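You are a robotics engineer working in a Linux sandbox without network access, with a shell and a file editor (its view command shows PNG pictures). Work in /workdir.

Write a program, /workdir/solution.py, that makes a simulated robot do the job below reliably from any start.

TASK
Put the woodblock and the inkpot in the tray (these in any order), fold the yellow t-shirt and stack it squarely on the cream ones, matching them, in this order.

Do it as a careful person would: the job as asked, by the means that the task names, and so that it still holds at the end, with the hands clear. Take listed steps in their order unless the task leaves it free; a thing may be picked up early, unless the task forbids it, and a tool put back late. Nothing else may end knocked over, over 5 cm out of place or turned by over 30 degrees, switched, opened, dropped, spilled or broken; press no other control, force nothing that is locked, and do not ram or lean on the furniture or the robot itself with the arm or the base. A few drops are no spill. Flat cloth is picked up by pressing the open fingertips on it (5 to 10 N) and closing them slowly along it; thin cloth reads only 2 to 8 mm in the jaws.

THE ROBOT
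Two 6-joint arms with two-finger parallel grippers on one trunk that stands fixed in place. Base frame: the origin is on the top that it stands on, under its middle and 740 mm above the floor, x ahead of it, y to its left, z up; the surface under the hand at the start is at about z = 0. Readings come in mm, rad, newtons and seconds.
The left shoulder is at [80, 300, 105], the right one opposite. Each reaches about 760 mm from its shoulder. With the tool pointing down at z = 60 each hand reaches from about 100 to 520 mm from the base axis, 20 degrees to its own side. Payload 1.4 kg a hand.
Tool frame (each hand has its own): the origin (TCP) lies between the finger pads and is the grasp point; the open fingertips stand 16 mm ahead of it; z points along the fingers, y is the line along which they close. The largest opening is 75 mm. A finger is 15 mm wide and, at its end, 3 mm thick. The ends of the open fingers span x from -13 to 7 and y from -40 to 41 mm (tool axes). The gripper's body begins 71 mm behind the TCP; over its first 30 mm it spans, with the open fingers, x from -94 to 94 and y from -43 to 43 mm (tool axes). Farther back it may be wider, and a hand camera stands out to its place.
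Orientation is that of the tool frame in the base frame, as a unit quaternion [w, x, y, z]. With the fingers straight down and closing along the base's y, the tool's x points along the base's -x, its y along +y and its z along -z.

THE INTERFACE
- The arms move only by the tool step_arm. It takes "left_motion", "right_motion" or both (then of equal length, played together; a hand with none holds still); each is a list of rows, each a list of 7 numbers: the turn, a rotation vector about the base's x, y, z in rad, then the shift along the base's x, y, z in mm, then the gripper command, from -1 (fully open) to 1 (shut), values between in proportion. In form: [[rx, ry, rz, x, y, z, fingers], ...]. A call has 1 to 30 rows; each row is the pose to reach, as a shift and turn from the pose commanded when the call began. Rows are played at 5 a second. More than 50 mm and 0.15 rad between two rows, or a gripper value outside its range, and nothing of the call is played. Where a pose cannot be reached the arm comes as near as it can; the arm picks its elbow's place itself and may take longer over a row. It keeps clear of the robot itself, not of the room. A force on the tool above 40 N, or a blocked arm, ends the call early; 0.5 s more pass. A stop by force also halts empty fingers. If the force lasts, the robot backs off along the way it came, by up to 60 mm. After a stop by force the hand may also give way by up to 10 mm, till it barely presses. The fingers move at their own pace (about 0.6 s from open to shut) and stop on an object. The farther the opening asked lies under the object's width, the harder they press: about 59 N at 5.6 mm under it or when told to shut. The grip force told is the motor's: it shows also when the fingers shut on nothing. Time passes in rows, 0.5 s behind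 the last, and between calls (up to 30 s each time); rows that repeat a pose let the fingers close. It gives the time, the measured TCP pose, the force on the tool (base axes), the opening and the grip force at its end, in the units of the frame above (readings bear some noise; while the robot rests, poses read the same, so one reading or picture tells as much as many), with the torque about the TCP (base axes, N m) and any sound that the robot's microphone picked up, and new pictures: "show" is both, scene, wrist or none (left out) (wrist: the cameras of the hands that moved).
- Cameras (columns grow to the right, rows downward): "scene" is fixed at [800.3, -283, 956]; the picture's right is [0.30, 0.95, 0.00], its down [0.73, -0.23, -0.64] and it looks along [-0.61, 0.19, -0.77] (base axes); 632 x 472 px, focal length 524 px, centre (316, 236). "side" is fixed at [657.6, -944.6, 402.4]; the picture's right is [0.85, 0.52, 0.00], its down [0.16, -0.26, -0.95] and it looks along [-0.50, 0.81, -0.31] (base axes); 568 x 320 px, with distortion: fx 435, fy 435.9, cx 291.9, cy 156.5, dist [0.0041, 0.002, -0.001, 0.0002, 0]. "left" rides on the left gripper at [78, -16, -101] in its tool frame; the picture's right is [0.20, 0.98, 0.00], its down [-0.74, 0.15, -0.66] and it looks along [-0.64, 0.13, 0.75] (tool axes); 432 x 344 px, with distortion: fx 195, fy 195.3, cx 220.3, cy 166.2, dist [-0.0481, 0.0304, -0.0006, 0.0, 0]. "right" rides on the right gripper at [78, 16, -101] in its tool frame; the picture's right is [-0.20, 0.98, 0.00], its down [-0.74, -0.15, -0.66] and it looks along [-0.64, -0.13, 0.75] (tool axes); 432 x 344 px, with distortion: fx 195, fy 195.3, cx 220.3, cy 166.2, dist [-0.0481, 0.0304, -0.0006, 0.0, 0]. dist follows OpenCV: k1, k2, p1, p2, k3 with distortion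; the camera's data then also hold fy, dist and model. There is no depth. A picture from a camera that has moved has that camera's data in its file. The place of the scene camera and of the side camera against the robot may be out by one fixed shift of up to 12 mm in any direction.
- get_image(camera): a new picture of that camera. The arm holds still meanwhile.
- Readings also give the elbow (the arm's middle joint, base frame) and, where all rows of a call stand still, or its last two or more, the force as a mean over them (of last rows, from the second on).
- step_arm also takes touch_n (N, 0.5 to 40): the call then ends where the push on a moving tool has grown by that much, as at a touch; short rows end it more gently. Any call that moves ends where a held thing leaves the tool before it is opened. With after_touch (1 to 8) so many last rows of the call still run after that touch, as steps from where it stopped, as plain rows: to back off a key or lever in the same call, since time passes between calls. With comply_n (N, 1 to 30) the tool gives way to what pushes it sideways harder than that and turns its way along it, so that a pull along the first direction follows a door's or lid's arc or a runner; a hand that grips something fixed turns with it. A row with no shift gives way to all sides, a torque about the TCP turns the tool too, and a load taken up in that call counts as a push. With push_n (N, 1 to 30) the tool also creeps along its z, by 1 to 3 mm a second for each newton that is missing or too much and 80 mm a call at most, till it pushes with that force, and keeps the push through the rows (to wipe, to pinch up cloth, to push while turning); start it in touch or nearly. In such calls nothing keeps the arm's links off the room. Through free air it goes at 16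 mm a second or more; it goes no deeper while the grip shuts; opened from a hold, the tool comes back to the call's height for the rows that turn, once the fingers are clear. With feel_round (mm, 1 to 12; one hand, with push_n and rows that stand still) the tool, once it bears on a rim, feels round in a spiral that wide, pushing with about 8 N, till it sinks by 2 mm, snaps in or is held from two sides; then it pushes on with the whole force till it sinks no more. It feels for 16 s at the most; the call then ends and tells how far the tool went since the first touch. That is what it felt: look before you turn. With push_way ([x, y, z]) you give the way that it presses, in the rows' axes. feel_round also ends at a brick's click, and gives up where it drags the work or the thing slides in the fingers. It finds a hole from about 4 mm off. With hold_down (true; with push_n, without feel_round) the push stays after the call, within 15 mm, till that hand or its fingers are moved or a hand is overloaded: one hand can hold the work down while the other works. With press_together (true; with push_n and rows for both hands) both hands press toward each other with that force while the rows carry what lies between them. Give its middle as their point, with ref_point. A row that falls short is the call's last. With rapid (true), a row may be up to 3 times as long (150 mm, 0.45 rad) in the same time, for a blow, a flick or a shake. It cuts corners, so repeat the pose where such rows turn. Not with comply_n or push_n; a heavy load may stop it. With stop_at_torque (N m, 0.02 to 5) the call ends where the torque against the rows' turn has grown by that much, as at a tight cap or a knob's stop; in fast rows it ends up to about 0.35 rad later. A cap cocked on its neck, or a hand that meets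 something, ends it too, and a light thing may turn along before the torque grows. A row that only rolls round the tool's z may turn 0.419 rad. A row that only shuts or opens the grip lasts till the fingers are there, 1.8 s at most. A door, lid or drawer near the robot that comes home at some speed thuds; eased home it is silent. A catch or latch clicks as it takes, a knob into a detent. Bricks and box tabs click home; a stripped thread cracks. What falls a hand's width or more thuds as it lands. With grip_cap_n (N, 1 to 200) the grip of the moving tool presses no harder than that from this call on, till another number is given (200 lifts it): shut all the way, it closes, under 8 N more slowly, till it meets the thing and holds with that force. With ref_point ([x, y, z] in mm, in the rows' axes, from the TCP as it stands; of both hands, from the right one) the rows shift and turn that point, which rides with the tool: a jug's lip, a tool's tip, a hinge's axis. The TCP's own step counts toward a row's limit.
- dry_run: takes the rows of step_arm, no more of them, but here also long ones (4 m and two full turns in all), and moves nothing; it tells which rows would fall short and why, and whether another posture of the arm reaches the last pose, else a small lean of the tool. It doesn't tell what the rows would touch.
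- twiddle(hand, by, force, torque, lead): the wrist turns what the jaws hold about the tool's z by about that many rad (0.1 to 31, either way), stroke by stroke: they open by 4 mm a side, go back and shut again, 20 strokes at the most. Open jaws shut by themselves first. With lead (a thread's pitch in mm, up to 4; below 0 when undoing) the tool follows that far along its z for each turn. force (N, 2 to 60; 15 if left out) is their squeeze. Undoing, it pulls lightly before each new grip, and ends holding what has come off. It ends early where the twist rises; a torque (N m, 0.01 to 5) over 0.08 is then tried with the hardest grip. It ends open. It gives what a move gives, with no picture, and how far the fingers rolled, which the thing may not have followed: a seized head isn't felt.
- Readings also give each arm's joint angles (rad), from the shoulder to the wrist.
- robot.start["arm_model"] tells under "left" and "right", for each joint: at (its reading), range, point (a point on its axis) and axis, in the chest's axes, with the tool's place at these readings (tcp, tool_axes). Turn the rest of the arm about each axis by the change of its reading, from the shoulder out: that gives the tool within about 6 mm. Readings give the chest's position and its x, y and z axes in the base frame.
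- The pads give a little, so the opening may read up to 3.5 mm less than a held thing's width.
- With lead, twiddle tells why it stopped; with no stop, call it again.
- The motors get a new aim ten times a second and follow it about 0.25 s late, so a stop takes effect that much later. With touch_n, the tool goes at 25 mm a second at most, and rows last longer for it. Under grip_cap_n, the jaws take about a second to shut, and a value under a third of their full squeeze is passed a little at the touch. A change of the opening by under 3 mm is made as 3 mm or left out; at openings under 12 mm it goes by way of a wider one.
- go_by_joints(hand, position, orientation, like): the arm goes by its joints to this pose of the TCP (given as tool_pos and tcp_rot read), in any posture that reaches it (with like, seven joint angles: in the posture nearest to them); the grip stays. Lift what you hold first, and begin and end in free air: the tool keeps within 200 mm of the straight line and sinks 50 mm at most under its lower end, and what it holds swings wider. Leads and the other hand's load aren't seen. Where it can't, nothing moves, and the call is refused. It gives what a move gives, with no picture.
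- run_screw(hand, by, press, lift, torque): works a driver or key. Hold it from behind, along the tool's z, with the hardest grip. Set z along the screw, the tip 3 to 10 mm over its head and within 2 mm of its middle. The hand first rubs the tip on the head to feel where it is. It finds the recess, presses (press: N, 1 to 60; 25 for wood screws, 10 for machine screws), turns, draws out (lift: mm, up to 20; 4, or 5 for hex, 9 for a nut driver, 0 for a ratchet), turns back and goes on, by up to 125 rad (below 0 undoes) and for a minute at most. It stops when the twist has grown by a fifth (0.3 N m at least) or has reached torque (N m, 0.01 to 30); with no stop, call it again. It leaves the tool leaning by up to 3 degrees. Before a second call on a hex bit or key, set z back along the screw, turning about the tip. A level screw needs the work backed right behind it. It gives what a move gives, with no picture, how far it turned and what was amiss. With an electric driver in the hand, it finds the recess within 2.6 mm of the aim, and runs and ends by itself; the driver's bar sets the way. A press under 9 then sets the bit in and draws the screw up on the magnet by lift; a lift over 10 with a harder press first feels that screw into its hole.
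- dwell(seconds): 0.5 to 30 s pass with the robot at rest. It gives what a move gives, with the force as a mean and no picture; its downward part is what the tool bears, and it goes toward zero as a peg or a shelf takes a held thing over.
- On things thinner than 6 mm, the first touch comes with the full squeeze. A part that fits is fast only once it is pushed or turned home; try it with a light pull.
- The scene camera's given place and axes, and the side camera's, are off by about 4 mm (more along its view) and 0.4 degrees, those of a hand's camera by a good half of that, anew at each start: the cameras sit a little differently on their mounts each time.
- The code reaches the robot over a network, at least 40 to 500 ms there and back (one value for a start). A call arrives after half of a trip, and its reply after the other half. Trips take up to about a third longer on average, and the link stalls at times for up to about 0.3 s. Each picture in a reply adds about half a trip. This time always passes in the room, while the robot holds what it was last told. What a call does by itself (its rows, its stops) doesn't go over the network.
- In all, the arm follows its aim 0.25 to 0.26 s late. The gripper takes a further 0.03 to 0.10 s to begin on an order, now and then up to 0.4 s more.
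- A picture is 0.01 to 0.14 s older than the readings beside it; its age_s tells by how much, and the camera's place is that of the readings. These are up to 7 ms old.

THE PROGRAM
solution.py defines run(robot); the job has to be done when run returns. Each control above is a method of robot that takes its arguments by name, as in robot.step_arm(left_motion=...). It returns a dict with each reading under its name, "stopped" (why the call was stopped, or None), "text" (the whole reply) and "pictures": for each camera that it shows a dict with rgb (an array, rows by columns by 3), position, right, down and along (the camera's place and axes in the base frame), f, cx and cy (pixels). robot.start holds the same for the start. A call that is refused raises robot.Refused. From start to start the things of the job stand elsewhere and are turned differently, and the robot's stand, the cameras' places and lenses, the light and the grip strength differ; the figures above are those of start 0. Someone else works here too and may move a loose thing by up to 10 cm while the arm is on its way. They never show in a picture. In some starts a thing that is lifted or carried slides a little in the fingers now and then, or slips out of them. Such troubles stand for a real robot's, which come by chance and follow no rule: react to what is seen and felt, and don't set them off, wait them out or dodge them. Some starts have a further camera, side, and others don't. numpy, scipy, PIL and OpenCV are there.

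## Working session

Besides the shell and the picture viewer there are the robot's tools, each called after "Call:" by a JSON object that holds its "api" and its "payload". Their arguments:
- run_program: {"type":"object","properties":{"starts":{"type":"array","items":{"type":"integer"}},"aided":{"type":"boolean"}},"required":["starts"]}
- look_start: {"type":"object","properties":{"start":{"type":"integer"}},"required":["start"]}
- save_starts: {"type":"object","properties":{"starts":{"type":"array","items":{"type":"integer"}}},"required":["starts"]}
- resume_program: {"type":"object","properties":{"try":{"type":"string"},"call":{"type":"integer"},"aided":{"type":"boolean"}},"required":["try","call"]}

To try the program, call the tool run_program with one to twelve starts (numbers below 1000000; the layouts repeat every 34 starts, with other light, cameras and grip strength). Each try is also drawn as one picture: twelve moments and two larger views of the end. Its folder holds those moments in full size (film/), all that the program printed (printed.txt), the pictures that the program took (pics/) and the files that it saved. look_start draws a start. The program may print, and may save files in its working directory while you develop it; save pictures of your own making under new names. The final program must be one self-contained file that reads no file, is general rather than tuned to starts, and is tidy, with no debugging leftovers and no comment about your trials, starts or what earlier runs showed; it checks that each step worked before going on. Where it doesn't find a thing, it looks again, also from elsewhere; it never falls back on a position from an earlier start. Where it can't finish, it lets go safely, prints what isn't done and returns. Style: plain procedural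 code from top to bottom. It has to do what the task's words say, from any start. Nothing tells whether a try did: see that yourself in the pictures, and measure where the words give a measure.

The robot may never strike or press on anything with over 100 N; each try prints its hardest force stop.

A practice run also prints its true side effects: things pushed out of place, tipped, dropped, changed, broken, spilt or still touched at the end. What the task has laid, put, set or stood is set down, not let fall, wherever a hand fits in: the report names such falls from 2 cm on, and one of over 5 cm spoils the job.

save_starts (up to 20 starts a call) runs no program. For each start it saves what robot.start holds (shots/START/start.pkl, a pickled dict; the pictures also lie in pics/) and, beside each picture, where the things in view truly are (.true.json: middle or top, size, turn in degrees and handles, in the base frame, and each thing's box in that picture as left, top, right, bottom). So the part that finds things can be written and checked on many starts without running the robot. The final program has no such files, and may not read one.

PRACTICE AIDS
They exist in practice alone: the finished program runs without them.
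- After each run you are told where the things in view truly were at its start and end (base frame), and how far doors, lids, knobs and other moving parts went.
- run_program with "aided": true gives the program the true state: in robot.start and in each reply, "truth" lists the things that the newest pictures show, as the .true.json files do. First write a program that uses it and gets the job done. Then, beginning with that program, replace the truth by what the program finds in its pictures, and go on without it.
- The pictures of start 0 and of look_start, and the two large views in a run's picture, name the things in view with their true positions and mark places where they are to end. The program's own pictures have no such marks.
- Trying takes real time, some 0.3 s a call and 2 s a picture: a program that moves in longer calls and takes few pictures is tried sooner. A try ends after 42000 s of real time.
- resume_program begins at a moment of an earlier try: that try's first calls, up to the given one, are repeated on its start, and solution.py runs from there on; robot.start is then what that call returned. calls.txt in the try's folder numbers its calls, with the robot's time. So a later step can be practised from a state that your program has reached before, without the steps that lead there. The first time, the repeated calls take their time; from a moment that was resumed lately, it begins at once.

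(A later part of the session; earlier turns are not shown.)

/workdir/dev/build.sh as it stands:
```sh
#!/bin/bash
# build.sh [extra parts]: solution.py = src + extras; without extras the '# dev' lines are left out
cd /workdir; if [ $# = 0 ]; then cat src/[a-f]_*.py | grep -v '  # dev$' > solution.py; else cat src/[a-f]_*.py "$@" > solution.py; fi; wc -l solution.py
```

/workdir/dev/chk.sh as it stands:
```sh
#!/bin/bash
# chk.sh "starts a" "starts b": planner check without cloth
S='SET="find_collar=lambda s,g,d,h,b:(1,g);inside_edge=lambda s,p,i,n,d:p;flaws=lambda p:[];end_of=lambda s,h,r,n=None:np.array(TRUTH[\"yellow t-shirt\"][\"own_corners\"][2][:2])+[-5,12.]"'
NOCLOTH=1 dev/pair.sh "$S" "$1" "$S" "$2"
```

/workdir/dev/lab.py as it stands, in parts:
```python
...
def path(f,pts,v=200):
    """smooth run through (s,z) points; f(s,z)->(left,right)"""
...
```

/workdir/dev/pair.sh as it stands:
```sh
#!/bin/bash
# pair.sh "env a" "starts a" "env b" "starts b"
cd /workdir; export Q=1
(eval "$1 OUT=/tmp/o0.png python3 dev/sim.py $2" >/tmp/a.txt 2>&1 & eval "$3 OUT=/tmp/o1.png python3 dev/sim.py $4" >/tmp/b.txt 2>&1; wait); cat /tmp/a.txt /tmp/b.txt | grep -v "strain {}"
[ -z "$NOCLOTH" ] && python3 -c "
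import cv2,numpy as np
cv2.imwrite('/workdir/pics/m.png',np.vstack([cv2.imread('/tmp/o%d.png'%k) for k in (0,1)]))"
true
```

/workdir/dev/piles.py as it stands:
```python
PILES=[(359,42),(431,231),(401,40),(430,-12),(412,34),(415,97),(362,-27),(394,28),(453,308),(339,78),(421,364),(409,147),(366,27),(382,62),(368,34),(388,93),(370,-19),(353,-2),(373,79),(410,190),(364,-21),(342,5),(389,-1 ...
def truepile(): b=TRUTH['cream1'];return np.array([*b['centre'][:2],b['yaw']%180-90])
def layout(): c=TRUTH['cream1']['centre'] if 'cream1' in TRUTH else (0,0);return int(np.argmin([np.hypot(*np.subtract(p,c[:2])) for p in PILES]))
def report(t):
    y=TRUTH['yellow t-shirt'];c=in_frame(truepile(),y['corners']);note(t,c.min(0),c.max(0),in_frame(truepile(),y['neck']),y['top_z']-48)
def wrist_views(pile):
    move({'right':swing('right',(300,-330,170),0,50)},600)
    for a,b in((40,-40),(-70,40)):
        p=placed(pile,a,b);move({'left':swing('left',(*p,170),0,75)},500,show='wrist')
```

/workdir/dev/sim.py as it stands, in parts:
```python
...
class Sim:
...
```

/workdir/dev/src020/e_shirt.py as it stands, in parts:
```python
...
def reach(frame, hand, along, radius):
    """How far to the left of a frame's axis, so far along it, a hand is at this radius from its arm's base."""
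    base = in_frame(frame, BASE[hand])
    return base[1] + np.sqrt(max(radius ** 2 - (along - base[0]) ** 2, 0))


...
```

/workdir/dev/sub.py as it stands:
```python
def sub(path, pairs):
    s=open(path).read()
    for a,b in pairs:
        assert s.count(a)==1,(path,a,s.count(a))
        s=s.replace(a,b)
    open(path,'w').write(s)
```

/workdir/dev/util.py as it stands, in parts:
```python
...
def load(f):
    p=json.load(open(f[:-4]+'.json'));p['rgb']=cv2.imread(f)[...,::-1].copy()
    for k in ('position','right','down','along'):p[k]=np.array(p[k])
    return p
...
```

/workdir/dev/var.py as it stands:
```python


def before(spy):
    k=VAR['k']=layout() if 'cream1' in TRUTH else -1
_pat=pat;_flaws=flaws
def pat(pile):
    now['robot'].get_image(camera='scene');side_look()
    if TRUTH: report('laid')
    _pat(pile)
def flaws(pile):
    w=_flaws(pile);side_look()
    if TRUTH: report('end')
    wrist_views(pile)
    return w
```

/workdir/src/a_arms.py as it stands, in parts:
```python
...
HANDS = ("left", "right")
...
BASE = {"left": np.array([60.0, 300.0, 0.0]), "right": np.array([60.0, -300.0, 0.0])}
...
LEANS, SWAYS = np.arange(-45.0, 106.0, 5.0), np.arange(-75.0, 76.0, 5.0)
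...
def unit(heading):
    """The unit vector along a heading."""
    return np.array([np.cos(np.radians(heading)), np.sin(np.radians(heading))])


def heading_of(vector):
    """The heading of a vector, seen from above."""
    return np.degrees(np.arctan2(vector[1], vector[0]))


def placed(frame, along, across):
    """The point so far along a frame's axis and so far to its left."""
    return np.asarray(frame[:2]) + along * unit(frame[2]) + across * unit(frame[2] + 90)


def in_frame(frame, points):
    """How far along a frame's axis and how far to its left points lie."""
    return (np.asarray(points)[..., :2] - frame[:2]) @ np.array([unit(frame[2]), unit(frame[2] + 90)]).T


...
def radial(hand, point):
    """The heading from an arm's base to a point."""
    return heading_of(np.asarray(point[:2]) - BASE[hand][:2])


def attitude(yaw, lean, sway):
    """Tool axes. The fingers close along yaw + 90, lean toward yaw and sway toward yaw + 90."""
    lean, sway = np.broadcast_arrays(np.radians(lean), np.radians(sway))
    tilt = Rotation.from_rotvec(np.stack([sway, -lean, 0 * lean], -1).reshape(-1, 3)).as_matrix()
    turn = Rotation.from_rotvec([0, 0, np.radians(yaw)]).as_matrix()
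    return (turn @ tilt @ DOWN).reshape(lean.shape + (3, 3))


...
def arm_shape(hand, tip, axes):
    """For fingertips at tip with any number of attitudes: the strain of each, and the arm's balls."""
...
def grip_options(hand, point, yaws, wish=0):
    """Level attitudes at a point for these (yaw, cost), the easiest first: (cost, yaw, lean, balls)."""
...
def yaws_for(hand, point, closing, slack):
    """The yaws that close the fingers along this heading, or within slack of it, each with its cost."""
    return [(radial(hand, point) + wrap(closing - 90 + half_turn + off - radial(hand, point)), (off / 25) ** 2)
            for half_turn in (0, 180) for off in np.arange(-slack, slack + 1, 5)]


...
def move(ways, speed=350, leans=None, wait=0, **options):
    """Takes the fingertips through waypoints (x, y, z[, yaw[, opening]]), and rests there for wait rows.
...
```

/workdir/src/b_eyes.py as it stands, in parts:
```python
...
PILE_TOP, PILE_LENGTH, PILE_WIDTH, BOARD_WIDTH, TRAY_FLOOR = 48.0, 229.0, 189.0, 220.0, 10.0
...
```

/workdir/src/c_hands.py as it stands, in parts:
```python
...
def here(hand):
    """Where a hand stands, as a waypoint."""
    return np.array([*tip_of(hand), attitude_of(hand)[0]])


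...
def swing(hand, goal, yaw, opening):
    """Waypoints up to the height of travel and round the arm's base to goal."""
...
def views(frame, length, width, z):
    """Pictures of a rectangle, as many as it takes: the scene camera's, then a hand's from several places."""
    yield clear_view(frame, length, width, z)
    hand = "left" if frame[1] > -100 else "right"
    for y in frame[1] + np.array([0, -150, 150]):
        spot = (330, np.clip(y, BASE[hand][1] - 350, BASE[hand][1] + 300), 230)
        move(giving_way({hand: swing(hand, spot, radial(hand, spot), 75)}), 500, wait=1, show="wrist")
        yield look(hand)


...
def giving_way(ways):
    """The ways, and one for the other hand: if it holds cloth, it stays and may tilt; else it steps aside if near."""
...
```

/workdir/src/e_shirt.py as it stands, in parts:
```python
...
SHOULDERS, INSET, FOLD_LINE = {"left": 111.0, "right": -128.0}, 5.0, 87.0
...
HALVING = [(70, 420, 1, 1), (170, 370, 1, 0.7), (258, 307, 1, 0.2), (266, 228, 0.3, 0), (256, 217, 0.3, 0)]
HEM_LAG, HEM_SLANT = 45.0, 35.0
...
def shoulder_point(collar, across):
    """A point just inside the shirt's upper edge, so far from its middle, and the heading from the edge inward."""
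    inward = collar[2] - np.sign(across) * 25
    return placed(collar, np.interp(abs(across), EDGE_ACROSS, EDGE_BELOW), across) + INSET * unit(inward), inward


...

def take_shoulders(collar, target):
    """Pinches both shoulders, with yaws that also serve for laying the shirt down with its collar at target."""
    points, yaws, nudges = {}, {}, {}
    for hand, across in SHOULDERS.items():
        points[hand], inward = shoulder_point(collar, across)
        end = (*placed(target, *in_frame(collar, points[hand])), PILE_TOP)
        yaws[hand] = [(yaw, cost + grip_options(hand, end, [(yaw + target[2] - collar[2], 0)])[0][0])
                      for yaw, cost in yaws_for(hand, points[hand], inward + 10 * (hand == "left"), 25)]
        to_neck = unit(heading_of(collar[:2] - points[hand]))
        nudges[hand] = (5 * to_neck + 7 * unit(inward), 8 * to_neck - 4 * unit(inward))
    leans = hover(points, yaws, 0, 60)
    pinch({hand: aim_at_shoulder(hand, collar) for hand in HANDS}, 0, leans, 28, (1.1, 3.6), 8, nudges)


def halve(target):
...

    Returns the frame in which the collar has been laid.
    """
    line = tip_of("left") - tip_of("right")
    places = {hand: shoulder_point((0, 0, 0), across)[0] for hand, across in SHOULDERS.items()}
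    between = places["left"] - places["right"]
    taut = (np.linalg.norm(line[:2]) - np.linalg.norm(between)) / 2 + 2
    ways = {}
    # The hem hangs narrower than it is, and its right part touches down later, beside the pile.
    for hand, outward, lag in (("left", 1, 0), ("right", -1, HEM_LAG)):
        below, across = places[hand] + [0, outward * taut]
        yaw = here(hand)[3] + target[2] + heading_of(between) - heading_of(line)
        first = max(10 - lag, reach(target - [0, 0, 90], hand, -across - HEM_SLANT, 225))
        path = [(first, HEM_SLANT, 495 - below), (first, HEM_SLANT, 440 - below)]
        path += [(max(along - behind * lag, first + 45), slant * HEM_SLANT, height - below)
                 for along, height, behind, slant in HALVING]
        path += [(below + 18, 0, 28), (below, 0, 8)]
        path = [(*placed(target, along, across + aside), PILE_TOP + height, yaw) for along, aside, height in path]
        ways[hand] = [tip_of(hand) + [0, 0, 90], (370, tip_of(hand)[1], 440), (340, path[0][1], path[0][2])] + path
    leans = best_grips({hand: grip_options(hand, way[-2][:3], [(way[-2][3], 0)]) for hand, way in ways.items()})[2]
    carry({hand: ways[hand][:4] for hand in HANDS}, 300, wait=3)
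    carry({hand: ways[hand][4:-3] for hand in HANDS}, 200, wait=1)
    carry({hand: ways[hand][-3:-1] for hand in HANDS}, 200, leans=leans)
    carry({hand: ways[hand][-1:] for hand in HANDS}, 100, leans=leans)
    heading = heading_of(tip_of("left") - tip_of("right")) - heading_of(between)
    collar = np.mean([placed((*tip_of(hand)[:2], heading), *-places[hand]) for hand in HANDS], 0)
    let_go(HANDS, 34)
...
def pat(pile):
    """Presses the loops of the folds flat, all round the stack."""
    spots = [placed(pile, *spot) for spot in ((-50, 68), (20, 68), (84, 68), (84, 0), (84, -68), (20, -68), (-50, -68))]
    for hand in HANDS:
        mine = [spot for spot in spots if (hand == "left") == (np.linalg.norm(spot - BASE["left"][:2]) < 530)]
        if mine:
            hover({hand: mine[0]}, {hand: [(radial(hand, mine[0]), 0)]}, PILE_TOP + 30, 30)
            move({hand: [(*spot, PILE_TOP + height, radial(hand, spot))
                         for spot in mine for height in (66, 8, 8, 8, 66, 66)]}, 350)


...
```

```bash
cd /workdir; cat dev/sim.py
```

```text
"""stand-in robot: kinematics, lag, the local cloth and flat-shaded pictures"""
import sys,os,pickle,json,time,numpy as np,cv2
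sys.path.insert(0,'/workdir/dev')
import util,kin,lab,cloth
from lab import HANDS as LH,A3,tick,boxtris,X,V,at
from kin import Rot,Rz
HS=('left','right')
np.set_printoptions(precision=1,suppress=True,linewidth=200,legacy='1.25');COLS=int(os.environ.get('COLS',8))
CLOTH=not os.environ.get('NOCLOTH')
class Sim:
    class Refused(Exception): pass
    def __init__(s,i,g):
        s.g=g;s.s0=util.start(i);s.T=util.things(i);s.t=0;s.n=0;s.i=i;s.ims=[];s.dragged=False;s.held={};s.worst={}
        s.c={h:(np.array(s.s0[h+'_tool_pos']),Rot.from_quat(np.roll(s.s0[h+'_tcp_rot'],-1)).as_matrix(),75.) for h in HS}
        b=s.T['stock board'];p=s.T['cream1'];s.front=480 if b['centre'][0]<310 else 530 if b['centre'][0]<355 else 580
        cloth.material(*[(15,.5,.6),(13,.8,.4),(17,.4,.8)][int(os.environ.get('MAT',0))])
        lab.world(s.front,(*p['centre'][:2],p['yaw']-90));s.err=np.random.RandomState(i).randn(3)*[6,6,2]
        cloth.flat(np.array(s.T['yellow t-shirt']['centre'][:2])-[100,0],0);c=X[:,:2].mean(0);X[:,:2]=c+(X[:,:2]-c)*.5
        for h in LH.values(): h['at']=[]
        s.start=s.rep(['scene','left','right'])
    def balls(s,h): p,R,_=s.c[h];return s.g['arm_shape'](h,p+16*R[:,2],R)[1]
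    def picture(s,name):
        c={k:v for k,v in s.s0['pictures'][name].items() if k!='rgb'};H,W=s.s0['pictures'][name]['rgb'].shape[:2]
        if name in HS:
            p,R,_=s.c[name];p0=np.array(s.s0[name+'_tool_pos']);R0=Rot.from_quat(np.roll(s.s0[name+'_tcp_rot'],-1)).as_matrix();M=R@R0.T
            c.update(position=p+M@(c['position']-p0),**{k:M@c[k] for k in('right','down','along')})
        c['dist']=None;t=dict(c);t['position']=c['position']+(s.err if name=='scene' else 0)
        def project(A): d=A-t['position'];z=d@t['along'];return np.c_[util.proj(t,A),np.where(z>5,1/np.maximum(z,1),-1)]
        B=[]
        for n,col in(('stock board',(205,170,120)),('cream1',(235,230,215)),('cream0',(235,230,215)),('tray',(70,100,160)),('inkpot',(50,110,75)),('woodblock',(205,165,115))):
            x=s.T[n];B+=[boxtris(np.array(x['centre']),np.array([20.3,5.5,20]),a,col) for a in range(0,180,30)] if n=='inkpot' else [boxtris(np.array(x['centre']),np.array(x['size'])/2,x['yaw'],col)]
        im,m,z=cloth.draw(project,t['position'],W,H,(np.vstack([b[0] for b in B]),np.vstack([b[1] for b in B])))
        v,u=np.mgrid[:H,:W];ray=((u-t['cx'])/t['f'])[...,None]*t['right']+((v-t['cy'])/t.get('fy',t['f']))[...,None]*t['down']+t['along']
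        P=t['position']+ray*(t['position'][2]/np.maximum(-ray[...,2],1e-3))[...,None];im[~m]=np.where((P[...,0]<s.front)[...,None],(132,142,126),(110,75,50))[~m]
        for h in HS:
            if h==name: continue
            for b,r in zip(s.balls(h),s.g['RADII']):
                q=project(b[None])[0]
                if q[2]>0: im[((u-q[0])**2+(v-q[1])**2<(r*t['f']*q[2])**2)&(z<q[2])]=(55,55,58)
        c['rgb']=np.clip(im,0,255).astype(np.uint8);return c
    def rep(s,cams=(),text=''):
        r=dict(time_s=s.t,stopped=None,text=text,pictures={c:s.picture(c) for c in cams})
        for h,(p,R,w) in s.c.items():
            r[h+'_tool_pos']=list(p);r[h+'_tcp_rot']=list(np.roll(Rot.from_matrix(R).as_quat(),1));r[h+'_force']=[0,0,0];r[h+'_mean force']=[0,0,0]
            r[h+'_grip_width']=max(w,min(s.T[s.held[h][0]]['size'][:2])-2 if h in s.held else (4.2 if 'side' in str(s.g.get('TAG')) else 2.6) if LH[h[0]]['at'] or not(CLOTH and s.dragged) else 0)
        y=s.T['yellow t-shirt']
        if s.dragged:
            rect=cv2.boxPoints(cv2.minAreaRect(X[:,:2].astype(np.float32)))
            y=dict(name=y['name'],centre=X[:,:3].mean(0).tolist(),own_corners=[at(*a).round().tolist() for a in((440,-166),(440,166),(165,205),(165,-205))],neck=((at(0,60)+at(0,-60)+at(12,0))/3).tolist(),top_z=float(X[:,2].max()),corners=[[*map(float,q),0] for q in rect])
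        r['truth']=[x for n,x in s.T.items() if n!='yellow t-shirt']+[y]
        if 'scene' in cams or 'side' in cams: tg=s.g.get('TAG',[s.n])[0];hang=any(H['at'] for H in LH.values());lab.shot('',('x' if 'sides' in tg else 'y') if hang else 't',520);s.ims.append((tg,lab.IMS[-1] if 'scene' in cams and s.dragged else None))
        return r
    def get_image(s,camera): s.t+=.3;return s.rep([camera])
    def dry_run(s,**k): return s.rep()
    def grab(s,h,p,R,w):
        z0=p[2]+16*R[2,2];c0=p+16*R[:,2];H=LH[h[0]];J=[];ex=R[:,0]*[1,1,0];ex/=np.linalg.norm(ex);ey=R[:,1];up=A3(0,0,1)
        for x in(-6,5):
            for k in(-1,0,1):
                c=c0+x*ex+k*w/2*ey;hs=cloth.hits(c);n=len(hs)
                for j,(z,t,wt) in enumerate(hs):
                    cur=A3(c[0],c[1],z);m=n-1-j;q1=c0+x*ex+(k*(1.6+2.2*m)*ey+(1.5+2*m)*up if k else (w/2-1+2.2*m)*up);qp=c+(1.2+2.1*m)*up
                    a=[t,wt,R.T@(cur-p),cur];H['at'].append(a);J.append((a,a[2].copy(),R.T@(q1-p),R.T@(qp-p),k))
        return J
    def step_arm(s,left_motion=None,right_motion=None,rapid=False,push_n=None,show='none',**kw):
        s.n+=1;M={h:m for h,m in zip(HS,(left_motion,right_motion)) if m};n=len(left_motion or right_motion);text='';tag=s.g.get('TAG',[s.n])[0]
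        assert all(len(m)==n for m in M.values()) and 1<=n<=30 and not(rapid and push_n)
        seq={}
        for h,m in M.items():
            p0,R0,w0=s.c[h];seq[h]=[s.c[h]];k=3 if rapid else 1
            for row in m:
                p=p0+row[3:6];R=Rot.from_rotvec(row[:3]).as_matrix()@R0;lp,lR,_=seq[h][-1]
                assert np.linalg.norm(p-lp)<=50*k and Rot.from_matrix(R@lR.T).magnitude()<=.15*k and abs(row[6])<=1,(h,tag,np.linalg.norm(p-lp),Rot.from_matrix(R@lR.T).magnitude(),row[6])
                q,mg=kin.ik(h,p,R)
                if mg<0: s.worst[tag,h,'unreach']=min(s.worst.get((tag,h,'unreach'),0),round(mg,2))
                dq=np.abs(q-kin.ik(h,lp,lR)[0]).max()
                if dq>.62: s.worst[tag,h,'jump']=max(s.worst.get((tag,h,'jump'),0),round(dq,2))
                seq[h].append((p,R,37.5*(1-row[6])))
        for k in range(1,n+1):
            for h in M: s.c[h]=seq[h][k]
            d=s.g['gap'](s.balls('left'),s.g['RADII'],s.balls('right'),s.g['RADII'])
            if d<15: s.worst[tag,'gap']=min(s.worst.get((tag,'gap'),99),round(d))
        live=CLOTH and s.dragged
        for h in M:
            p,R,w=s.c[h];tip=p+16*R[:,2]
            if h in s.held:
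                nm,off,dy=s.held[h];s.T[nm]['centre']=(tip+R@off).tolist();s.T[nm]['yaw']=dy+np.degrees(np.arctan2(R[1,1],R[0,1]))
                if w>20: del s.held[h];s.T[nm]['centre'][2]=10+s.T[nm]['size'][2]/2
            elif w<1 and not push_n and seq[h][0][2]>20:
                for nm in('inkpot','woodblock'):
                    if np.linalg.norm(tip-s.T[nm]['centre'])<30: s.held[h]=(nm,R.T@(s.T[nm]['centre']-tip),s.T[nm]['yaw']-np.degrees(np.arctan2(R[1,1],R[0,1])))
        if push_n and np.linalg.norm(s.c[h][0]-seq[h][0][0])>12:
            d=s.c[h][0]-seq[h][0][0];d[2]=0;d*=1-17/np.linalg.norm(d)
            for nm in('stock board','cream1','cream0','tray','inkpot','woodblock'): s.T[nm]['centre']=(s.T[nm]['centre']+d).tolist()
            p=s.T['cream1'];lab.world(s.front,(*p['centre'][:2],p['yaw']-90))
            if s.dragged: X[:,:3]+=d
        elif push_n:
            J=[]
            for h in M:
                p,R,w=s.c[h];p=p.copy();p[2]=-16*R[2,2]+(48 if s.g['in_frame'](np.array([*s.T['cream1']['centre'][:2],0]),p).__abs__().max()<112 and abs(p[1]-s.T['cream1']['centre'][1])<105 else 0);s.c[h]=(p,R,w);LH[h[0]].update(p=p,R=R)
                if live and w<1: J+=s.grab(h,p,R,seq[h][0][2])
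            for u in np.arange(1,7)/6*live:
                for a,q0,q1,qp,k in J: a[2][:]=q0+(qp-q0)*u
                if live: tick()
            for u in np.arange(1,25)/24*live:
                for a,q0,q1,qp,k in J: a[2][:]=qp+(q1-qp)*(u if k else np.sqrt(1-(1-u)**2))
                if live: tick()
        elif live and any(LH[h[0]]['at'] for h in HS):
            ts=np.clip((np.arange(1,6*n+16)[:,None]-np.arange(3,11))/6,0,n)
            for T in ts:
                for h in M:
                    p=np.mean([seq[h][min(int(t),n-1)][0]*(1-(t-min(int(t),n-1)))+seq[h][min(int(t),n-1)+1][0]*(t-min(int(t),n-1)) for t in T],0);t=T.mean();k=min(int(t),n-1)
                    R=Rot.from_rotvec(Rot.from_matrix(seq[h][k+1][1]@seq[h][k][1].T).as_rotvec()*(t-k)).as_matrix()@seq[h][k][1];LH[h[0]].update(p=p,R=R)
                    if seq[h][k][2]>15: LH[h[0]]['at']=[]
                tick()
        if not s.dragged and 'right' in M and seq['right'][0][2]<1 and s.c['right'][2]>15:
            s.dragged=True;tip=s.c['right'][0];f='/tmp/dragged.npy'
            if not os.path.exists(f):
                lab.world(2000,(-900,0,0));cloth.flat((0,0),0);lab.wait(.5);lab.pinch((400,120,0),(400,-120,0));lab.go((340,100,170),(340,-100,170));lab.go((200,90,130),(200,-90,130));lab.go((130,70,50),(130,-100,50));lab.go((190,60,50),(190,-100,50));lab.let();lab.wait(1);lab.save(f);p=s.T['cream1'];lab.world(s.front,(*p['centre'][:2],p['yaw']-90))
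            lab.load(f);X[:,:2]-=(at(0,56)+at(0,-56))[:2]/2;X[:,:3]=X[:,:3]@Rz(np.radians(-14)).T+[tip[0]-150,tip[1]-170,0]
        if 0:
            cloth.flat((0,0),0);X[:,0]=np.minimum(X[:,0],500-X[:,0]);X[:,:2]+=s.c['right'][0][:2]+[-50,135]
        elif not CLOTH and s.dragged and len(M)==2 and seq['right'][0][2]<1 and s.c['right'][2]>15:
            a,b=[s.c[h][0] for h in HS];ang=np.arctan2(*(a-b)[1::-1])-np.pi/2;cloth.flat((0,0),0);X[:,0]=np.minimum(X[:,0],460-X[:,0])-48;X[:,1]=np.clip(X[:,1],-190,190);X[:,:3]=X[:,:3]@Rz(ang).T+(a+b)/2*[1,1,0]+[0,0,50*(a[2]>50)]
        s.t+=n*.2+.8
        return s.rep({'both':['scene',*M],'scene':['scene'],'wrist':list(M),'none':[]}[show],text)
if __name__=='__main__':
    from mont import mont
    src=open('/workdir/solution.py').read();os.makedirs('/tmp/fk%d'%os.getpid(),exist_ok=True);os.chdir('/tmp/fk%d'%os.getpid());ims=[];labs=[]
    for i in map(int,sys.argv[1:]):
        g={};exec(compile(src,'solution.py','exec'),g);exec(os.environ.get('SET',''),g);f=Sim(i,g);t=time.time()
        if os.environ.get('Q'): g['print']=lambda *a,**k:print(*a) if str(a[0])[:4] in('TROU','Stop') else None
        g['run'](f);p=f.T['cream1']
        print('start',i,'time',round(f.t,1),'calls',f.n,'cpu',round(time.time()-t,1),f.worst,lab.fmt(lab.judge(p['centre'],p['yaw']-90)) if CLOTH and np.median(X[:,2])>45 and np.ptp(X[:,0])<400 and np.linalg.norm(X[:,:2].mean(0)-p['centre'][:2])<80 else '')
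        if os.environ.get('L'): [print(e['tag'],np.array(e['r'].get('left_tool_pos',0)).round(),np.array(e['r'].get('right_tool_pos',0)).round(),e['strain'] and (e["strain"] if os.environ.get("FULL") else {h:max(v) for h,v in e["strain"].items()}),e.get('notes')) for e in g['LOG'] if any(t in e['tag'] for t in os.environ['L'].split())]
        if os.environ.get('N'): print(*[n for e in g['LOG'] for n in e.get('notes',[]) if n[0] in os.environ['N'].split()])
        print('   strain',{(e['tag'],h[0]):max(v) for e in g.get('LOG',[]) for h,v in (e['strain'] or {}).items() if max(v)>2.5})
        for tg,im in f.ims:
            if any(t in tg for t in os.environ.get('TAGS','.').split()) and im is not None: ims.append(im);labs.append('%d %s'%(i,tg[:22]))
        if CLOTH: lab.shot('end','t',330);ims.append(lab.IMS[-1]);labs.append('end');k=-len(ims)%COLS;ims+=[0*ims[-1]]*k;labs+=['']*k
    if CLOTH: mont(ims,os.environ.get('OUT','/workdir/pics/m.png'),COLS,int(os.environ.get('W',240)),labs)
    os.system('rm -rf /tmp/fk%d'%os.getpid())
```

```bash
cd /workdir; cat > /tmp/dbg.py <<'E'
import sys,os;sys.path.insert(0,'/workdir/dev');os.environ['NOCLOTH']='1'
import sim,numpy as np,cv2
src=open('/workdir/solution.py').read();os.makedirs('/tmp/fkx',exist_ok=True);os.chdir('/tmp/fkx')
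g={};exec(compile(src,'solution.py','exec'),g);exec('find_collar=lambda s,g,d,h,b:(1,g);inside_edge=lambda s,p,i,n,d:p;flaws=lambda p:[];end_of=lambda s,h,r,n=None:np.array(TRUTH["yellow t-shirt"]["own_corners"][2][:2])+[-5,12.]',g)
f=sim.Sim(5,g);P=[];op=f.picture
def pic(n): c=op(n);P.append(c['rgb']);return c
f.picture=pic;g['run'](f)
for e in g['LOG'][-12:]: print(e['tag'],e['r'].get('left_tool_pos'),e['r'].get('right_tool_pos'),e.get('notes'))
cv2.imwrite('/workdir/pics/m.png',np.hstack([cv2.resize(p,(400,300)) for p in P[-5:]])[...,::-1])
E
python3 /tmp/dbg.py
```

```text
Stopped: the tray is nowhere to be seen. Not done: fold and stack the shirt.
pat.pat [392.7092773275531, -60.324797659191134, 128.5009245925864] [285.86417349098866, -301.3786088363371, 185.39462168303373] []
pat.pat [324.06495911563553, -60.87648235265862, 129.03508193257454] [285.86417349098866, -301.3786088363371, 185.39462168303373] []
pat.hover [285.8588952783597, 300.0, 185.45481322062508] [456.57278258174915, -68.05552706447753, 129.03508193257454] []
pat.pat [285.8588952783597, 300.0, 185.45481322062508] [456.57278258174915, -68.05552706447752, 129.03508193257454] []
slide_board.push_board [285.8588952783597, 300.0, 185.45481322062508] [265.86667911793586, -163.12667054585438, 79.0] []
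slide_board.push_board [285.8588952783597, 300.0, 185.45481322062508] [265.9389513606373, -167.26714455718772, 20.45481322062509] []
slide_board.push_board [285.8588952783597, 300.0, 185.45481322062508] [290.8415877131583, -29.719010894567617, 20.45481322062509] []
slide_board.push_board [285.8588952783597, 300.0, 185.45481322062508] [290.8415877131583, -29.719010894567617, 65.4548132206251] [('push', 'right', 0, 0.0012500000000000002, array([ 20.5, 113.5]))]
slide_board.clear_view [275.8588952783597, 300.0, 185.45481322062508] [215.56349186104043, -150.2259386728329, 184.91584707931315] [('tray', [])]
slide_board.views [324.46116143044543, 114.80408715425239, 244.5009245925864] [285.9062544102897, -304.0937455897103, 184.91584707931315] [('tray', [])]
slide_board.views [325.0166294879339, -32.816354849828485, 243.85640646055103] [285.9062544102897, -304.0937455897103, 184.91584707931315] [('tray', [])]
slide_board.views [322.0824830892655, 262.0711989788075, 243.85640646055103] [285.9062544102897, -304.0937455897103, 184.91584707931315] [('tray', [])]
```

View /workdir/pics/m.png

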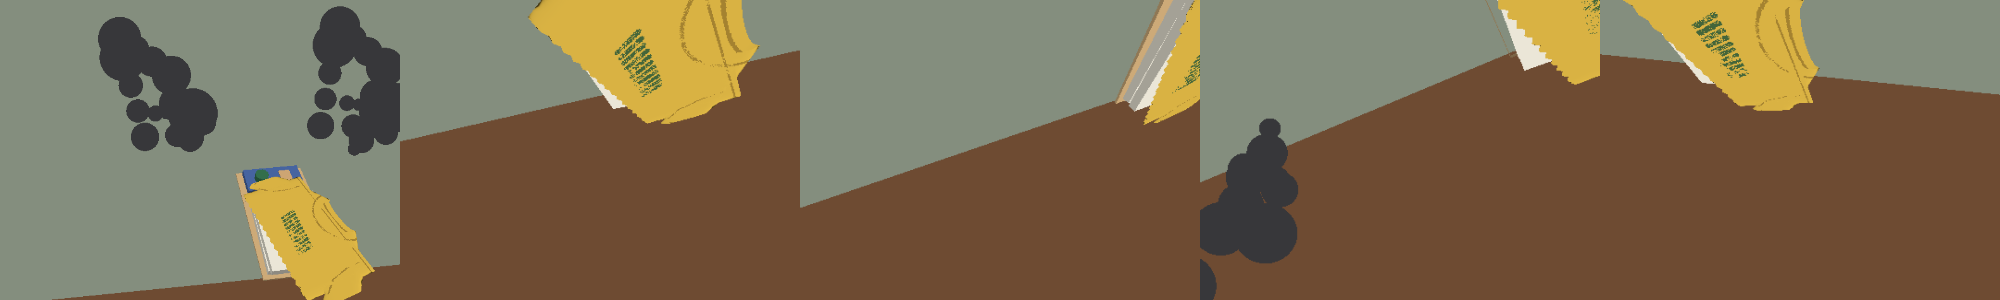

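```bash
cd /workdir; python3 - <<'E'
import sys;sys.path.insert(0,'dev')
from sub import sub
sub('src/c_hands.py',[("""    for y in frame[1] + np.array([0, -150, 150]):
        spot = (330, np.clip(y, BASE[hand][1] - 350, BASE[hand][1] + 300), 230)
        move(giving_way({hand: swing(hand, spot, radial(hand, spot), 75)}), 500, wait=1, show="wrist")
""","""    radius = np.clip(np.linalg.norm(frame[:2] - BASE[hand][:2]) - 90, 210, 380)
    for heading in radial(hand, frame) + np.array([0, -20, 20]):
        spot = (*(BASE[hand][:2] + radius * unit(heading)), 230)
        move(giving_way({hand: swing(hand, spot, heading, 75)}), 500, wait=1, show="wrist")
""")])
E
dev/build.sh dev/spy.py dev/piles.py dev/var.py; FULL=1 L="halve take_shoulders" timeout 550 dev/chk.sh "22" "14" | cut -c1-420
```

```text
1268 solution.py
start 22 time 114.3 calls 51 cpu 9.4 {('halve.carry', 'right', 'unreach'): -0.09, ('take_side.pinch', 'gap'): 14, ('fold_sides.carry', 'gap'): 12, ('fold_sides.let_go', 'gap'): 9} 
take_shoulders.hover [305. -98.  52.] [ 215. -319.   52.] {'left': [0.0, 0.0, 0.0, 0.0, 0.0, 0.0, 0.0, 0.0, 0.0, 0.2, 0.0], 'right': [0.1, 0.1, 0.0, 0.0, 0.0, 0.0, 0.0, 0.0, 0.0, 0.0, 0.0]} [('collar2', 0, array([0., 0.])), ('collar2', 0, array([0., 0.]))]
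take_shoulders.pinch [306. -96.  23.] [ 215. -321.   23.] {'left': [0.0, 0.0, 0.0], 'right': [0.0, 0.0, 0.0]} []
take_shoulders.pinch [306. -96.  64.] [ 215. -321.   16.] None [('held', {'left': 2.6, 'right': 2.6})]
halve.carry [270. 138. 509.] [ 162. -100.  500.] {'left': [0.2, 0.1, 0.1, 0.2, 0.3, 0.4, 0.5, 0.6, 0.8, 0.7, 0.6, 0.6, 0.7, 0.7, 0.7, 0.7], 'right': [0.0, 0.0, 0.0, 0.1, 0.1, 0.2, 0.3, 0.4, 0.5, 0.6, 0.7, 0.9, 1.3, 1.7, 4.8, 15.6]} []
halve.carry [510.  31. 249.] [ 432. -201.  245.] {'left': [0.6, 0.5, 0.5, 0.5, 0.4, 0.4, 0.4, 0.4, 0.4, 0.4, 0.3, 0.3, 0.3], 'right': [15.1, 15.1, 7.6, 2.3, 1.4, 0.8, 0.6, 0.4, 0.3, 0.2, 0.2, 0.2, 0.2]} []
halve.carry [318.  85.  92.] [ 258. -149.   92.] {'left': [0.2, 0.1, 0.1, 0.1, 0.0, 0.0, 0.0, 0.0], 'right': [0.1, 0.1, 0.0, 0.0, 0.0, 0.0, 0.0, 0.0]} []
halve.carry [301.  90.  72.] [ 241. -144.   72.] {'left': [0.0, 0.0], 'right': [0.0, 0.0]} []
halve.let_go [301.  90. 117.] [ 241. -144.  117.] None []
halved_length.clear_view [246. 191. 185.] [ 212. -454.  185.] {'left': [0.0, 0.0, 0.0, 0.0, 0.0, 0.0, 0.0], 'right': [0.0, 0.0, 0.0, 0.0, 0.0, 0.0, 0.0]} [('lengths', [199.5, 197.5, 193.5], array([233.5,  -7.5, -16.1]))]
   strain {('halve.carry', 'r'): 15.1}
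start 14 time 110.1 calls 49 cpu 9.3 {('take_side.hover', 'gap'): 13, ('fold_sides.let_go', 'gap'): 13} 
take_shoulders.hover [306. -96.  52.] [ 214. -317.   52.] {'left': [0.0, 0.0, 0.0, 0.0, 0.0, 0.0, 0.0, 0.0, 0.0, 0.2, 0.0], 'right': [0.1, 0.1, 0.0, 0.0, 0.0, 0.0, 0.0, 0.0, 0.0, 0.0, 0.0]} [('collar2', 0, array([0., 0.])), ('collar2', 0, array([0., 0.]))]
take_shoulders.pinch [307. -94.  23.] [ 214. -318.   23.] {'left': [0.0, 0.0, 0.0], 'right': [0.0, 0.0, 0.0]} []
take_shoulders.pinch [307. -94.  16.] [ 214. -318.   16.] None [('held', {'left': 2.6, 'right': 2.6})]
halve.carry [255. 172. 509.] [171. -73. 502.] {'left': [0.1, 0.0, 0.1, 0.1, 0.2, 0.3, 0.5, 0.7, 0.8, 0.8, 0.7, 0.7, 0.7, 0.7, 0.6, 0.7, 0.7], 'right': [0.0, 0.0, 0.0, 0.1, 0.1, 0.2, 0.3, 0.4, 0.5, 0.6, 0.7, 0.8, 0.9, 1.1, 1.4, 1.9, 3.2]} []
halve.carry [506.  91. 250.] [ 451. -146.  244.] {'left': [0.7, 0.6, 0.5, 0.5, 0.4, 0.3, 0.3, 0.3, 0.3, 0.3, 0.3, 0.2, 0.2], 'right': [2.9, 2.9, 1.7, 1.2, 0.8, 0.6, 0.5, 0.4, 0.3, 0.2, 0.2, 0.2, 0.2]} []
halve.carry [309. 125.  92.] [ 274. -114.   92.] {'left': [0.2, 0.1, 0.1, 0.1, 0.0, 0.0, 0.0, 0.0], 'right': [0.1, 0.1, 0.0, 0.0, 0.0, 0.0, 0.0, 0.0]} []
halve.carry [291. 129.  72.] [ 256. -111.   72.] {'left': [0.0, 0.0], 'right': [0.0, 0.0]} []
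halve.let_go [291. 129. 117.] [ 256. -111.  117.] None []
halved_length.clear_view [246. 191. 185.] [ 214. -148.  185.] {'left': [0.0, 0.0, 0.0, 0.0, 0.0, 0.0, 0.0, 0.0, 0.0, 0.0], 'right': [0.0, 0.0, 0.0, 0.0, 0.0, 0.0, 0.0, 0.0, 0.0, 0.0]} [('lengths', [218.5, 215.5, 212.5], array([234.3,  24.3, -10.1]))]
   strain {('halve.carry', 'r'): 2.9}
```

```bash
cd /workdir; ls runs; ls runs/020* | head -20; cat > /tmp/a.py <<'E'
import pickle,glob,sys,numpy as np,os
from scipy.spatial.transform import Rotation as R
for run in('012','015','020'):
  for d in sorted(glob.glob('/workdir/runs/%s*/'%run)+glob.glob('/workdir/runs/%s*/*/'%run)):
    fs=glob.glob(d+'log.pkl')+glob.glob(d+'*/log.pkl')
    if len(fs)!=1: continue
    L=pickle.load(open(fs[0],'rb'))
    es=[e for e in L if e['tag'].startswith('halve.carry') and e['strain']]
    ps=[e for e in L if e['tag'].startswith('take_shoulders.pinch') and 'right_tcp_rot' in e['r']]
    if not es: continue
    yaws=[]
    for h in('left','right'):
        M=R.from_quat(np.roll(ps[0]['r'][h+'_tcp_rot'],-1)).as_matrix();yaws.append(round(np.degrees(np.arctan2(M[1,1],M[0,1]))-90))
    print(d[-22:],yaws,[max(max(e['strain'].get(h,[0])) for e in es) for h in('left','right')])
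E
python3 /tmp/a.py
```

```text
003_start8
004_start0
004_start1
004_start10
004_start15
004_start17
004_start19
004_start22
004_start24
004_start28
004_start29
004_start6
004_start8
005_start0
005_start1
005_start11
005_start13
005_start15
005_start17
005_start19
005_start22
005_start28
005_start3
005_start6
005_start8
006_start1
006_start13
006_start15
006_start17
006_start18
006_start19
006_start24
006_start25
006_start26
006_start3
006_start6
006_start9
007_start34
007_start35
007_start37
007_start39
007_start42
007_start43
007_start45
007_start47
007_start53
007_start56
007_start58
007_start60
008_start68
008_start71
008_start73
008_start74
008_start77
008_start79
008_start81
008_start85
008_start87
008_start90
008_start92
008_start94
009_start103
009_start104
009_start106
009_start109
009_start112
009_start114
009_start116
009_start117
009_start118
009_start120
009_start122
009_start123
010_start137
010_start138
010_start140
010_start143
010_start144
010_start148
010_start150
010_start151
010_start152
010_start154
010_start156
010_start157
011_start172
011_start178
011_start180
011_start190
011_start193
011_start195
011_start197
011_start198
011_start199
011_start200
011_start201
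011_start202
012_start204
012_start205
012_start207
012_start210
012_start212
012_start214
012_start215
012_start217
012_start221
012_start223
012_start226
012_start233
013_start0
013_start12
013_start14
013_start15
013_start16
013_start17
013_start2
013_start3
013_start4
013_start5
013_start6
013_start7
014_start0
014_start12
014_start14
014_start16
014_start17
014_start2
014_start22
014_start25
014_start3
014_start4
014_start6
014_start7
015_start238
015_start239
015_start242
015_start245
015_start246
015_start248
015_start250
015_start251
015_start257
015_start261
015_start267
015_start269
016_start0
016_start12
016_start13
016_start14
016_start16
016_start18
016_start2
016_start22
016_start3
016_start6
016_start7
016_start9
017_start1
017_start10
017_start11
017_start19
017_start23
017_start24
017_start29
017_start44
017_start5
017_start53
017_start63
017_start8
018_start1
018_start10
018_start11
018_start19
018_start23
018_start24
018_start29
018_start42
018_start44
018_start5
018_start63
018_start8
019_start11
019_start15
019_start19
019_start23
019_start24
019_start31
019_start39
019_start45
019_start5
019_start53
019_start57
019_start58
020_start273
020_start274
020_start278
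020_start280
020_start281
020_start282
020_start283
020_start288
020_start291
020_start292
020_start298
020_start301
runs/020_start273:
calls.txt
film
film.png
log.pkl
pics
printed.txt
solution.py

runs/020_start274:
calls.txt
film
film.png
log.pkl
pics
printed.txt
solution.py

runs/020_start278:
calls.txt
dir/runs/012_start204/ [-123, -73] [2.3, 1.9]
dir/runs/012_start205/ [53, -247] [0.9, 2.5]
dir/runs/012_start207/ [-109, -59] [1.8, 1.0]
dir/runs/012_start210/ [-132, -82] [1.6, 2.0]
dir/runs/012_start212/ [42, -268] [1.1, 1.6]
dir/runs/012_start214/ [-111, -266] [0.9, 1.4]
dir/runs/012_start215/ [-126, -80] [2.5, 1.0]
dir/runs/012_start217/ [-116, -67] [2.4, 0.9]
dir/runs/012_start221/ [-128, -83] [2.6, 1.8]
dir/runs/012_start223/ [52, -259] [0.9, 2.0]
dir/runs/012_start226/ [-130, -85] [1.8, 2.8]
dir/runs/012_start233/ [-111, -72] [1.1, 1.0]
dir/runs/015_start238/ [-124, -74] [2.1, 1.8]
dir/runs/015_start239/ [-106, -247] [0.7, 3.5]
dir/runs/015_start242/ [-117, -67] [2.1, 1.0]
dir/runs/015_start245/ [-130, -85] [1.6, 1.3]
dir/runs/015_start246/ [46, -265] [0.8, 2.2]
dir/runs/015_start250/ [-125, -80] [2.4, 1.6]
dir/runs/015_start251/ [-114, -64] [2.2, 1.5]
dir/runs/015_start261/ [-119, -69] [1.7, 1.4]
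dir/runs/015_start267/ [-106, -57] [0.8, 1.0]
dir/runs/015_start269/ [-125, -80] [2.6, 1.4]
dir/runs/020_start273/ [-99, -249] [0.8, 2.5]
dir/runs/020_start274/ [-120, -80] [1.2, 1.1]
dir/runs/020_start278/ [-123, -83] [1.6, 2.3]
dir/runs/020_start280/ [56, -265] [0.8, 3.1]
dir/runs/020_start281/ [-119, -83] [2.3, 1.3]
dir/runs/020_start282/ [-103, -254] [0.9, 2.1]
dir/runs/020_start283/ [-114, -74] [1.8, 1.0]
dir/runs/020_start288/ [-115, -75] [1.6, 1.7]
dir/runs/020_start291/ [-105, -65] [1.1, 1.9]
dir/runs/020_start292/ [-116, -76] [2.2, 1.3]
dir/runs/020_start298/ [-111, -71] [1.3, 1.6]
dir/runs/020_start301/ [-99, -60] [0.9, 1.5]
```

```bash
cd /workdir; python3 - <<'E'
import sys;sys.path.insert(0,'dev')
from sub import sub
sub('src/e_shirt.py',[('''def take_shoulders(collar, target):
''','''def halving_way(hand, target, taut):
    """A hand's waypoints from where the shirt hangs to where its collar lies at target; taut parts the hands."""
    # The hem hangs narrower than it is, and its right part touches down later, beside the pile.
    outward, lag = (1, 0) if hand == "left" else (-1, HEM_LAG)
    below, across = shoulder_point((0, 0, 0), SHOULDERS[hand])[0] + [0, outward * taut]
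    first = max(10 - lag, reach(target - [0, 0, 90], hand, -across - HEM_SLANT, 225))
    path = [(first, HEM_SLANT, 495 - below), (first, HEM_SLANT, 440 - below)]
    path += [(max(along - behind * lag, first + 45), slant * HEM_SLANT, height - below)
             for along, height, behind, slant in HALVING]
    path += [(below + 18, 0, 28), (below, 0, 8)]
    return [(*placed(target, along, across + aside), PILE_TOP + height) for along, aside, height in path]


def take_shoulders(collar, target):
'''),
('''        end = (*placed(target, *in_frame(collar, points[hand])), PILE_TOP)
        yaws[hand] = [(yaw, cost + grip_options(hand, end, [(yaw + target[2] - collar[2], 0)])[0][0])
                      for yaw, cost in yaws_for(hand, points[hand], inward + 10 * (hand == "left"), 25)]
''','''        hanging, *_, end = halving_way(hand, target, 0)
        yaws[hand] = []
        for yaw, cost in yaws_for(hand, points[hand], inward + 10 * (hand == "left"), 25):
            later = yaw + target[2] - collar[2]
            strain = arm_shape(hand, np.array(hanging), attitude(later, LEANS[:, None], SWAYS))[0].min()
            yaws[hand].append((yaw, cost + max(strain - 1, 0) / 2 + grip_options(hand, end, [(later, 0)])[0][0]))
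'''),
('''    # The hem hangs narrower than it is, and its right part touches down later, beside the pile.
    for hand, outward, lag in (("left", 1, 0), ("right", -1, HEM_LAG)):
        below, across = places[hand] + [0, outward * taut]
        yaw = here(hand)[3] + target[2] + heading_of(between) - heading_of(line)
        first = max(10 - lag, reach(target - [0, 0, 90], hand, -across - HEM_SLANT, 225))
        path = [(first, HEM_SLANT, 495 - below), (first, HEM_SLANT, 440 - below)]
        path += [(max(along - behind * lag, first + 45), slant * HEM_SLANT, height - below)
                 for along, height, behind, slant in HALVING]
        path += [(below + 18, 0, 28), (below, 0, 8)]
        path = [(*placed(target, along, across + aside), PILE_TOP + height, yaw) for along, aside, height in path]
''','''    for hand in HANDS:
        yaw = here(hand)[3] + target[2] + heading_of(between) - heading_of(line)
        path = [(*spot, yaw) for spot in halving_way(hand, target, taut)]
''')])
E
dev/build.sh dev/spy.py dev/piles.py dev/var.py; L="take_shoulders.hover" timeout 550 dev/chk.sh "22 9 21 7 24 6 16 20 2 12" "14 17 0 3 13 33 27 30 4 18" | cut -c1-200 | grep -v "^take_sh"
```

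```text
1277 solution.py
start 22 time 114.3 calls 51 cpu 9.3 {('take_side.pinch', 'gap'): 14, ('fold_sides.carry', 'gap'): 12, ('fold_sides.let_go', 'gap'): 9} 
   strain {('halve.carry', 'r'): 4.1}
start 9 time 125.3 calls 54 cpu 10.5 {} 
   strain {('drag_out.carry', 'r'): 4.8}
start 21 time 120.5 calls 53 cpu 9.8 {} 
start 7 time 109.5 calls 49 cpu 8.0 {} 
start 24 time 148.1 calls 67 cpu 9.1 {} 
start 6 time 113.5 calls 51 cpu 7.7 {} 
start 16 time 113.7 calls 51 cpu 7.5 {} 
start 20 time 124.9 calls 56 cpu 8.8 {} 
start 2 time 109.3 calls 49 cpu 7.7 {} 
start 12 time 109.5 calls 49 cpu 7.7 {} 
start 14 time 110.1 calls 49 cpu 9.1 {('take_side.hover', 'gap'): 13, ('fold_sides.let_go', 'gap'): 13} 
   strain {('halve.carry', 'r'): 2.9}
start 17 time 110.1 calls 49 cpu 8.9 {} 
start 0 time 110.9 calls 49 cpu 8.9 {} 
start 3 time 111.9 calls 51 cpu 8.5 {} 
start 13 time 118.9 calls 52 cpu 8.8 {} 
start 33 time 112.5 calls 51 cpu 7.5 {} 
start 27 time 110.3 calls 49 cpu 7.3 {} 
start 30 time 118.3 calls 52 cpu 8.1 {} 
   strain {('halve.carry', 'r'): 2.8}
start 4 time 113.3 calls 51 cpu 7.9 {} 
start 18 time 119.9 calls 53 cpu 8.9 {('fold_sides.let_go', 'gap'): 14} 
```

```bash
cd /workdir; FULL=1 L="drag_out.carry halve.carry" timeout 550 dev/chk.sh "9 30" "22" | cut -c1-500
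```

```text
start 9 time 125.3 calls 54 cpu 9.0 {} 
drag_out.carry [286. 229. 185.] [408. -38.  75.] {'right': [0.2, 0.1, 0.2, 1.1, 1.5, 1.9, 3.0, 4.8, 0.4, 0.1, 0.0, 0.0, 0.0, 0.0, 0.0, 0.0, 0.0, 0.0, 0.0], 'left': [0.0, 0.0, 0.0, 0.0, 0.0, 0.0, 0.0, 0.0, 0.0, 0.0, 0.0, 0.0, 0.0, 0.0, 0.0, 0.0, 0.0, 0.0, 0.0]} []
halve.carry [239. 190. 508.] [193. -73. 502.] {'left': [0.0, 0.0, 0.1, 0.2, 0.3, 0.4, 0.5, 0.7, 0.9, 0.8, 0.7, 0.7, 0.8, 0.9, 0.8, 0.8, 0.8], 'right': [0.1, 0.0, 0.0, 0.1, 0.2, 0.3, 0.3, 0.3, 0.5, 0.5, 0.6, 0.7, 0.8, 0.9, 0.9, 1.1, 1.5]} []
halve.carry [471. 178. 251.] [485. -67. 243.] {'left': [0.9, 0.9, 0.7, 0.6, 0.5, 0.4, 0.3, 0.3, 0.3, 0.2, 0.2, 0.2, 0.2], 'right': [1.0, 0.9, 0.7, 0.6, 0.5, 0.4, 0.4, 0.4, 0.3, 0.3, 0.2, 0.2, 0.2]} []
halve.carry [271. 152.  92.] [308. -89.  92.] {'left': [0.1, 0.1, 0.1, 0.0, 0.0, 0.0, 0.0, 0.0], 'right': [0.2, 0.1, 0.1, 0.0, 0.0, 0.0, 0.0, 0.0]} []
halve.carry [253. 150.  72.] [290. -91.  72.] {'left': [0.0, 0.0], 'right': [0.0, 0.0]} []
   strain {('drag_out.carry', 'r'): 4.8}
start 30 time 118.3 calls 52 cpu 8.2 {} 
drag_out.carry [286. 224. 185.] [402. -46.  80.] {'right': [0.0, 0.0, 0.0, 0.1, 0.1, 0.1, 0.1, 0.1, 0.0, 0.0, 0.0, 0.0, 0.0, 0.0, 0.0, 0.0, 0.0, 0.0], 'left': [0.0, 0.0, 0.0, 0.0, 0.0, 0.0, 0.0, 0.0, 0.0, 0.0, 0.0, 0.0, 0.0, 0.0, 0.0, 0.0, 0.0, 0.0]} []
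halve.carry [246. 130. 509.] [ 174. -121.  502.] {'left': [0.2, 0.2, 0.2, 0.2, 0.3, 0.4, 0.6, 0.7, 1.0, 0.8, 0.8, 0.8, 0.8, 0.7, 0.7, 0.8], 'right': [0.0, 0.0, 0.0, 0.1, 0.1, 0.2, 0.3, 0.4, 0.5, 0.5, 0.6, 0.7, 0.9, 1.1, 1.5, 3.3]} []
halve.carry [499.  62. 249.] [ 459. -180.  245.] {'left': [0.8, 0.6, 0.5, 0.5, 0.4, 0.4, 0.4, 0.4, 0.3, 0.3, 0.3, 0.3, 0.3], 'right': [2.8, 2.1, 1.4, 1.1, 0.8, 0.6, 0.5, 0.4, 0.3, 0.2, 0.2, 0.1, 0.1]} []
halve.carry [302.  84.  92.] [ 279. -158.   92.] {'left': [0.2, 0.1, 0.1, 0.1, 0.0, 0.0, 0.0, 0.0], 'right': [0.1, 0.1, 0.0, 0.0, 0.0, 0.0, 0.0, 0.0]} []
halve.carry [284.  86.  72.] [ 261. -155.   72.] {'left': [0.0, 0.0], 'right': [0.0, 0.0]} []
   strain {('halve.carry', 'r'): 2.8}
start 22 time 114.3 calls 51 cpu 7.9 {('take_side.pinch', 'gap'): 14, ('fold_sides.carry', 'gap'): 12, ('fold_sides.let_go', 'gap'): 9} 
drag_out.carry [286. 230. 185.] [404. -40.  80.] {'right': [0.0, 0.0, 0.0, 0.2, 0.2, 0.3, 0.5, 0.6, 0.1, 0.1, 0.0, 0.0, 0.0, 0.0, 0.0, 0.0, 0.0, 0.0, 0.0], 'left': [0.0, 0.0, 0.0, 0.0, 0.0, 0.0, 0.0, 0.0, 0.0, 0.0, 0.0, 0.0, 0.0, 0.0, 0.0, 0.0, 0.0, 0.0, 0.0]} []
halve.carry [270. 138. 509.] [ 163. -100.  501.] {'left': [0.2, 0.1, 0.1, 0.2, 0.3, 0.4, 0.5, 0.6, 0.8, 0.7, 0.7, 0.7, 0.7, 0.7, 0.7, 0.7], 'right': [0.0, 0.0, 0.0, 0.1, 0.1, 0.2, 0.3, 0.4, 0.6, 0.7, 0.9, 1.1, 1.5, 1.7, 2.1, 4.3]} []
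halve.carry [509.  31. 249.] [ 433. -200.  245.] {'left': [0.6, 0.5, 0.4, 0.4, 0.4, 0.4, 0.4, 0.4, 0.4, 0.4, 0.3, 0.3, 0.3], 'right': [4.1, 4.1, 2.3, 1.5, 1.0, 0.8, 0.7, 0.5, 0.4, 0.3, 0.2, 0.1, 0.1]} []
halve.carry [318.  85.  92.] [ 258. -149.   92.] {'left': [0.2, 0.1, 0.1, 0.1, 0.0, 0.0, 0.0, 0.0], 'right': [0.1, 0.1, 0.0, 0.0, 0.0, 0.0, 0.0, 0.0]} []
halve.carry [301.  90.  72.] [ 241. -144.   72.] {'left': [0.0, 0.0], 'right': [0.0, 0.0]} []
   strain {('halve.carry', 'r'): 4.1}
```

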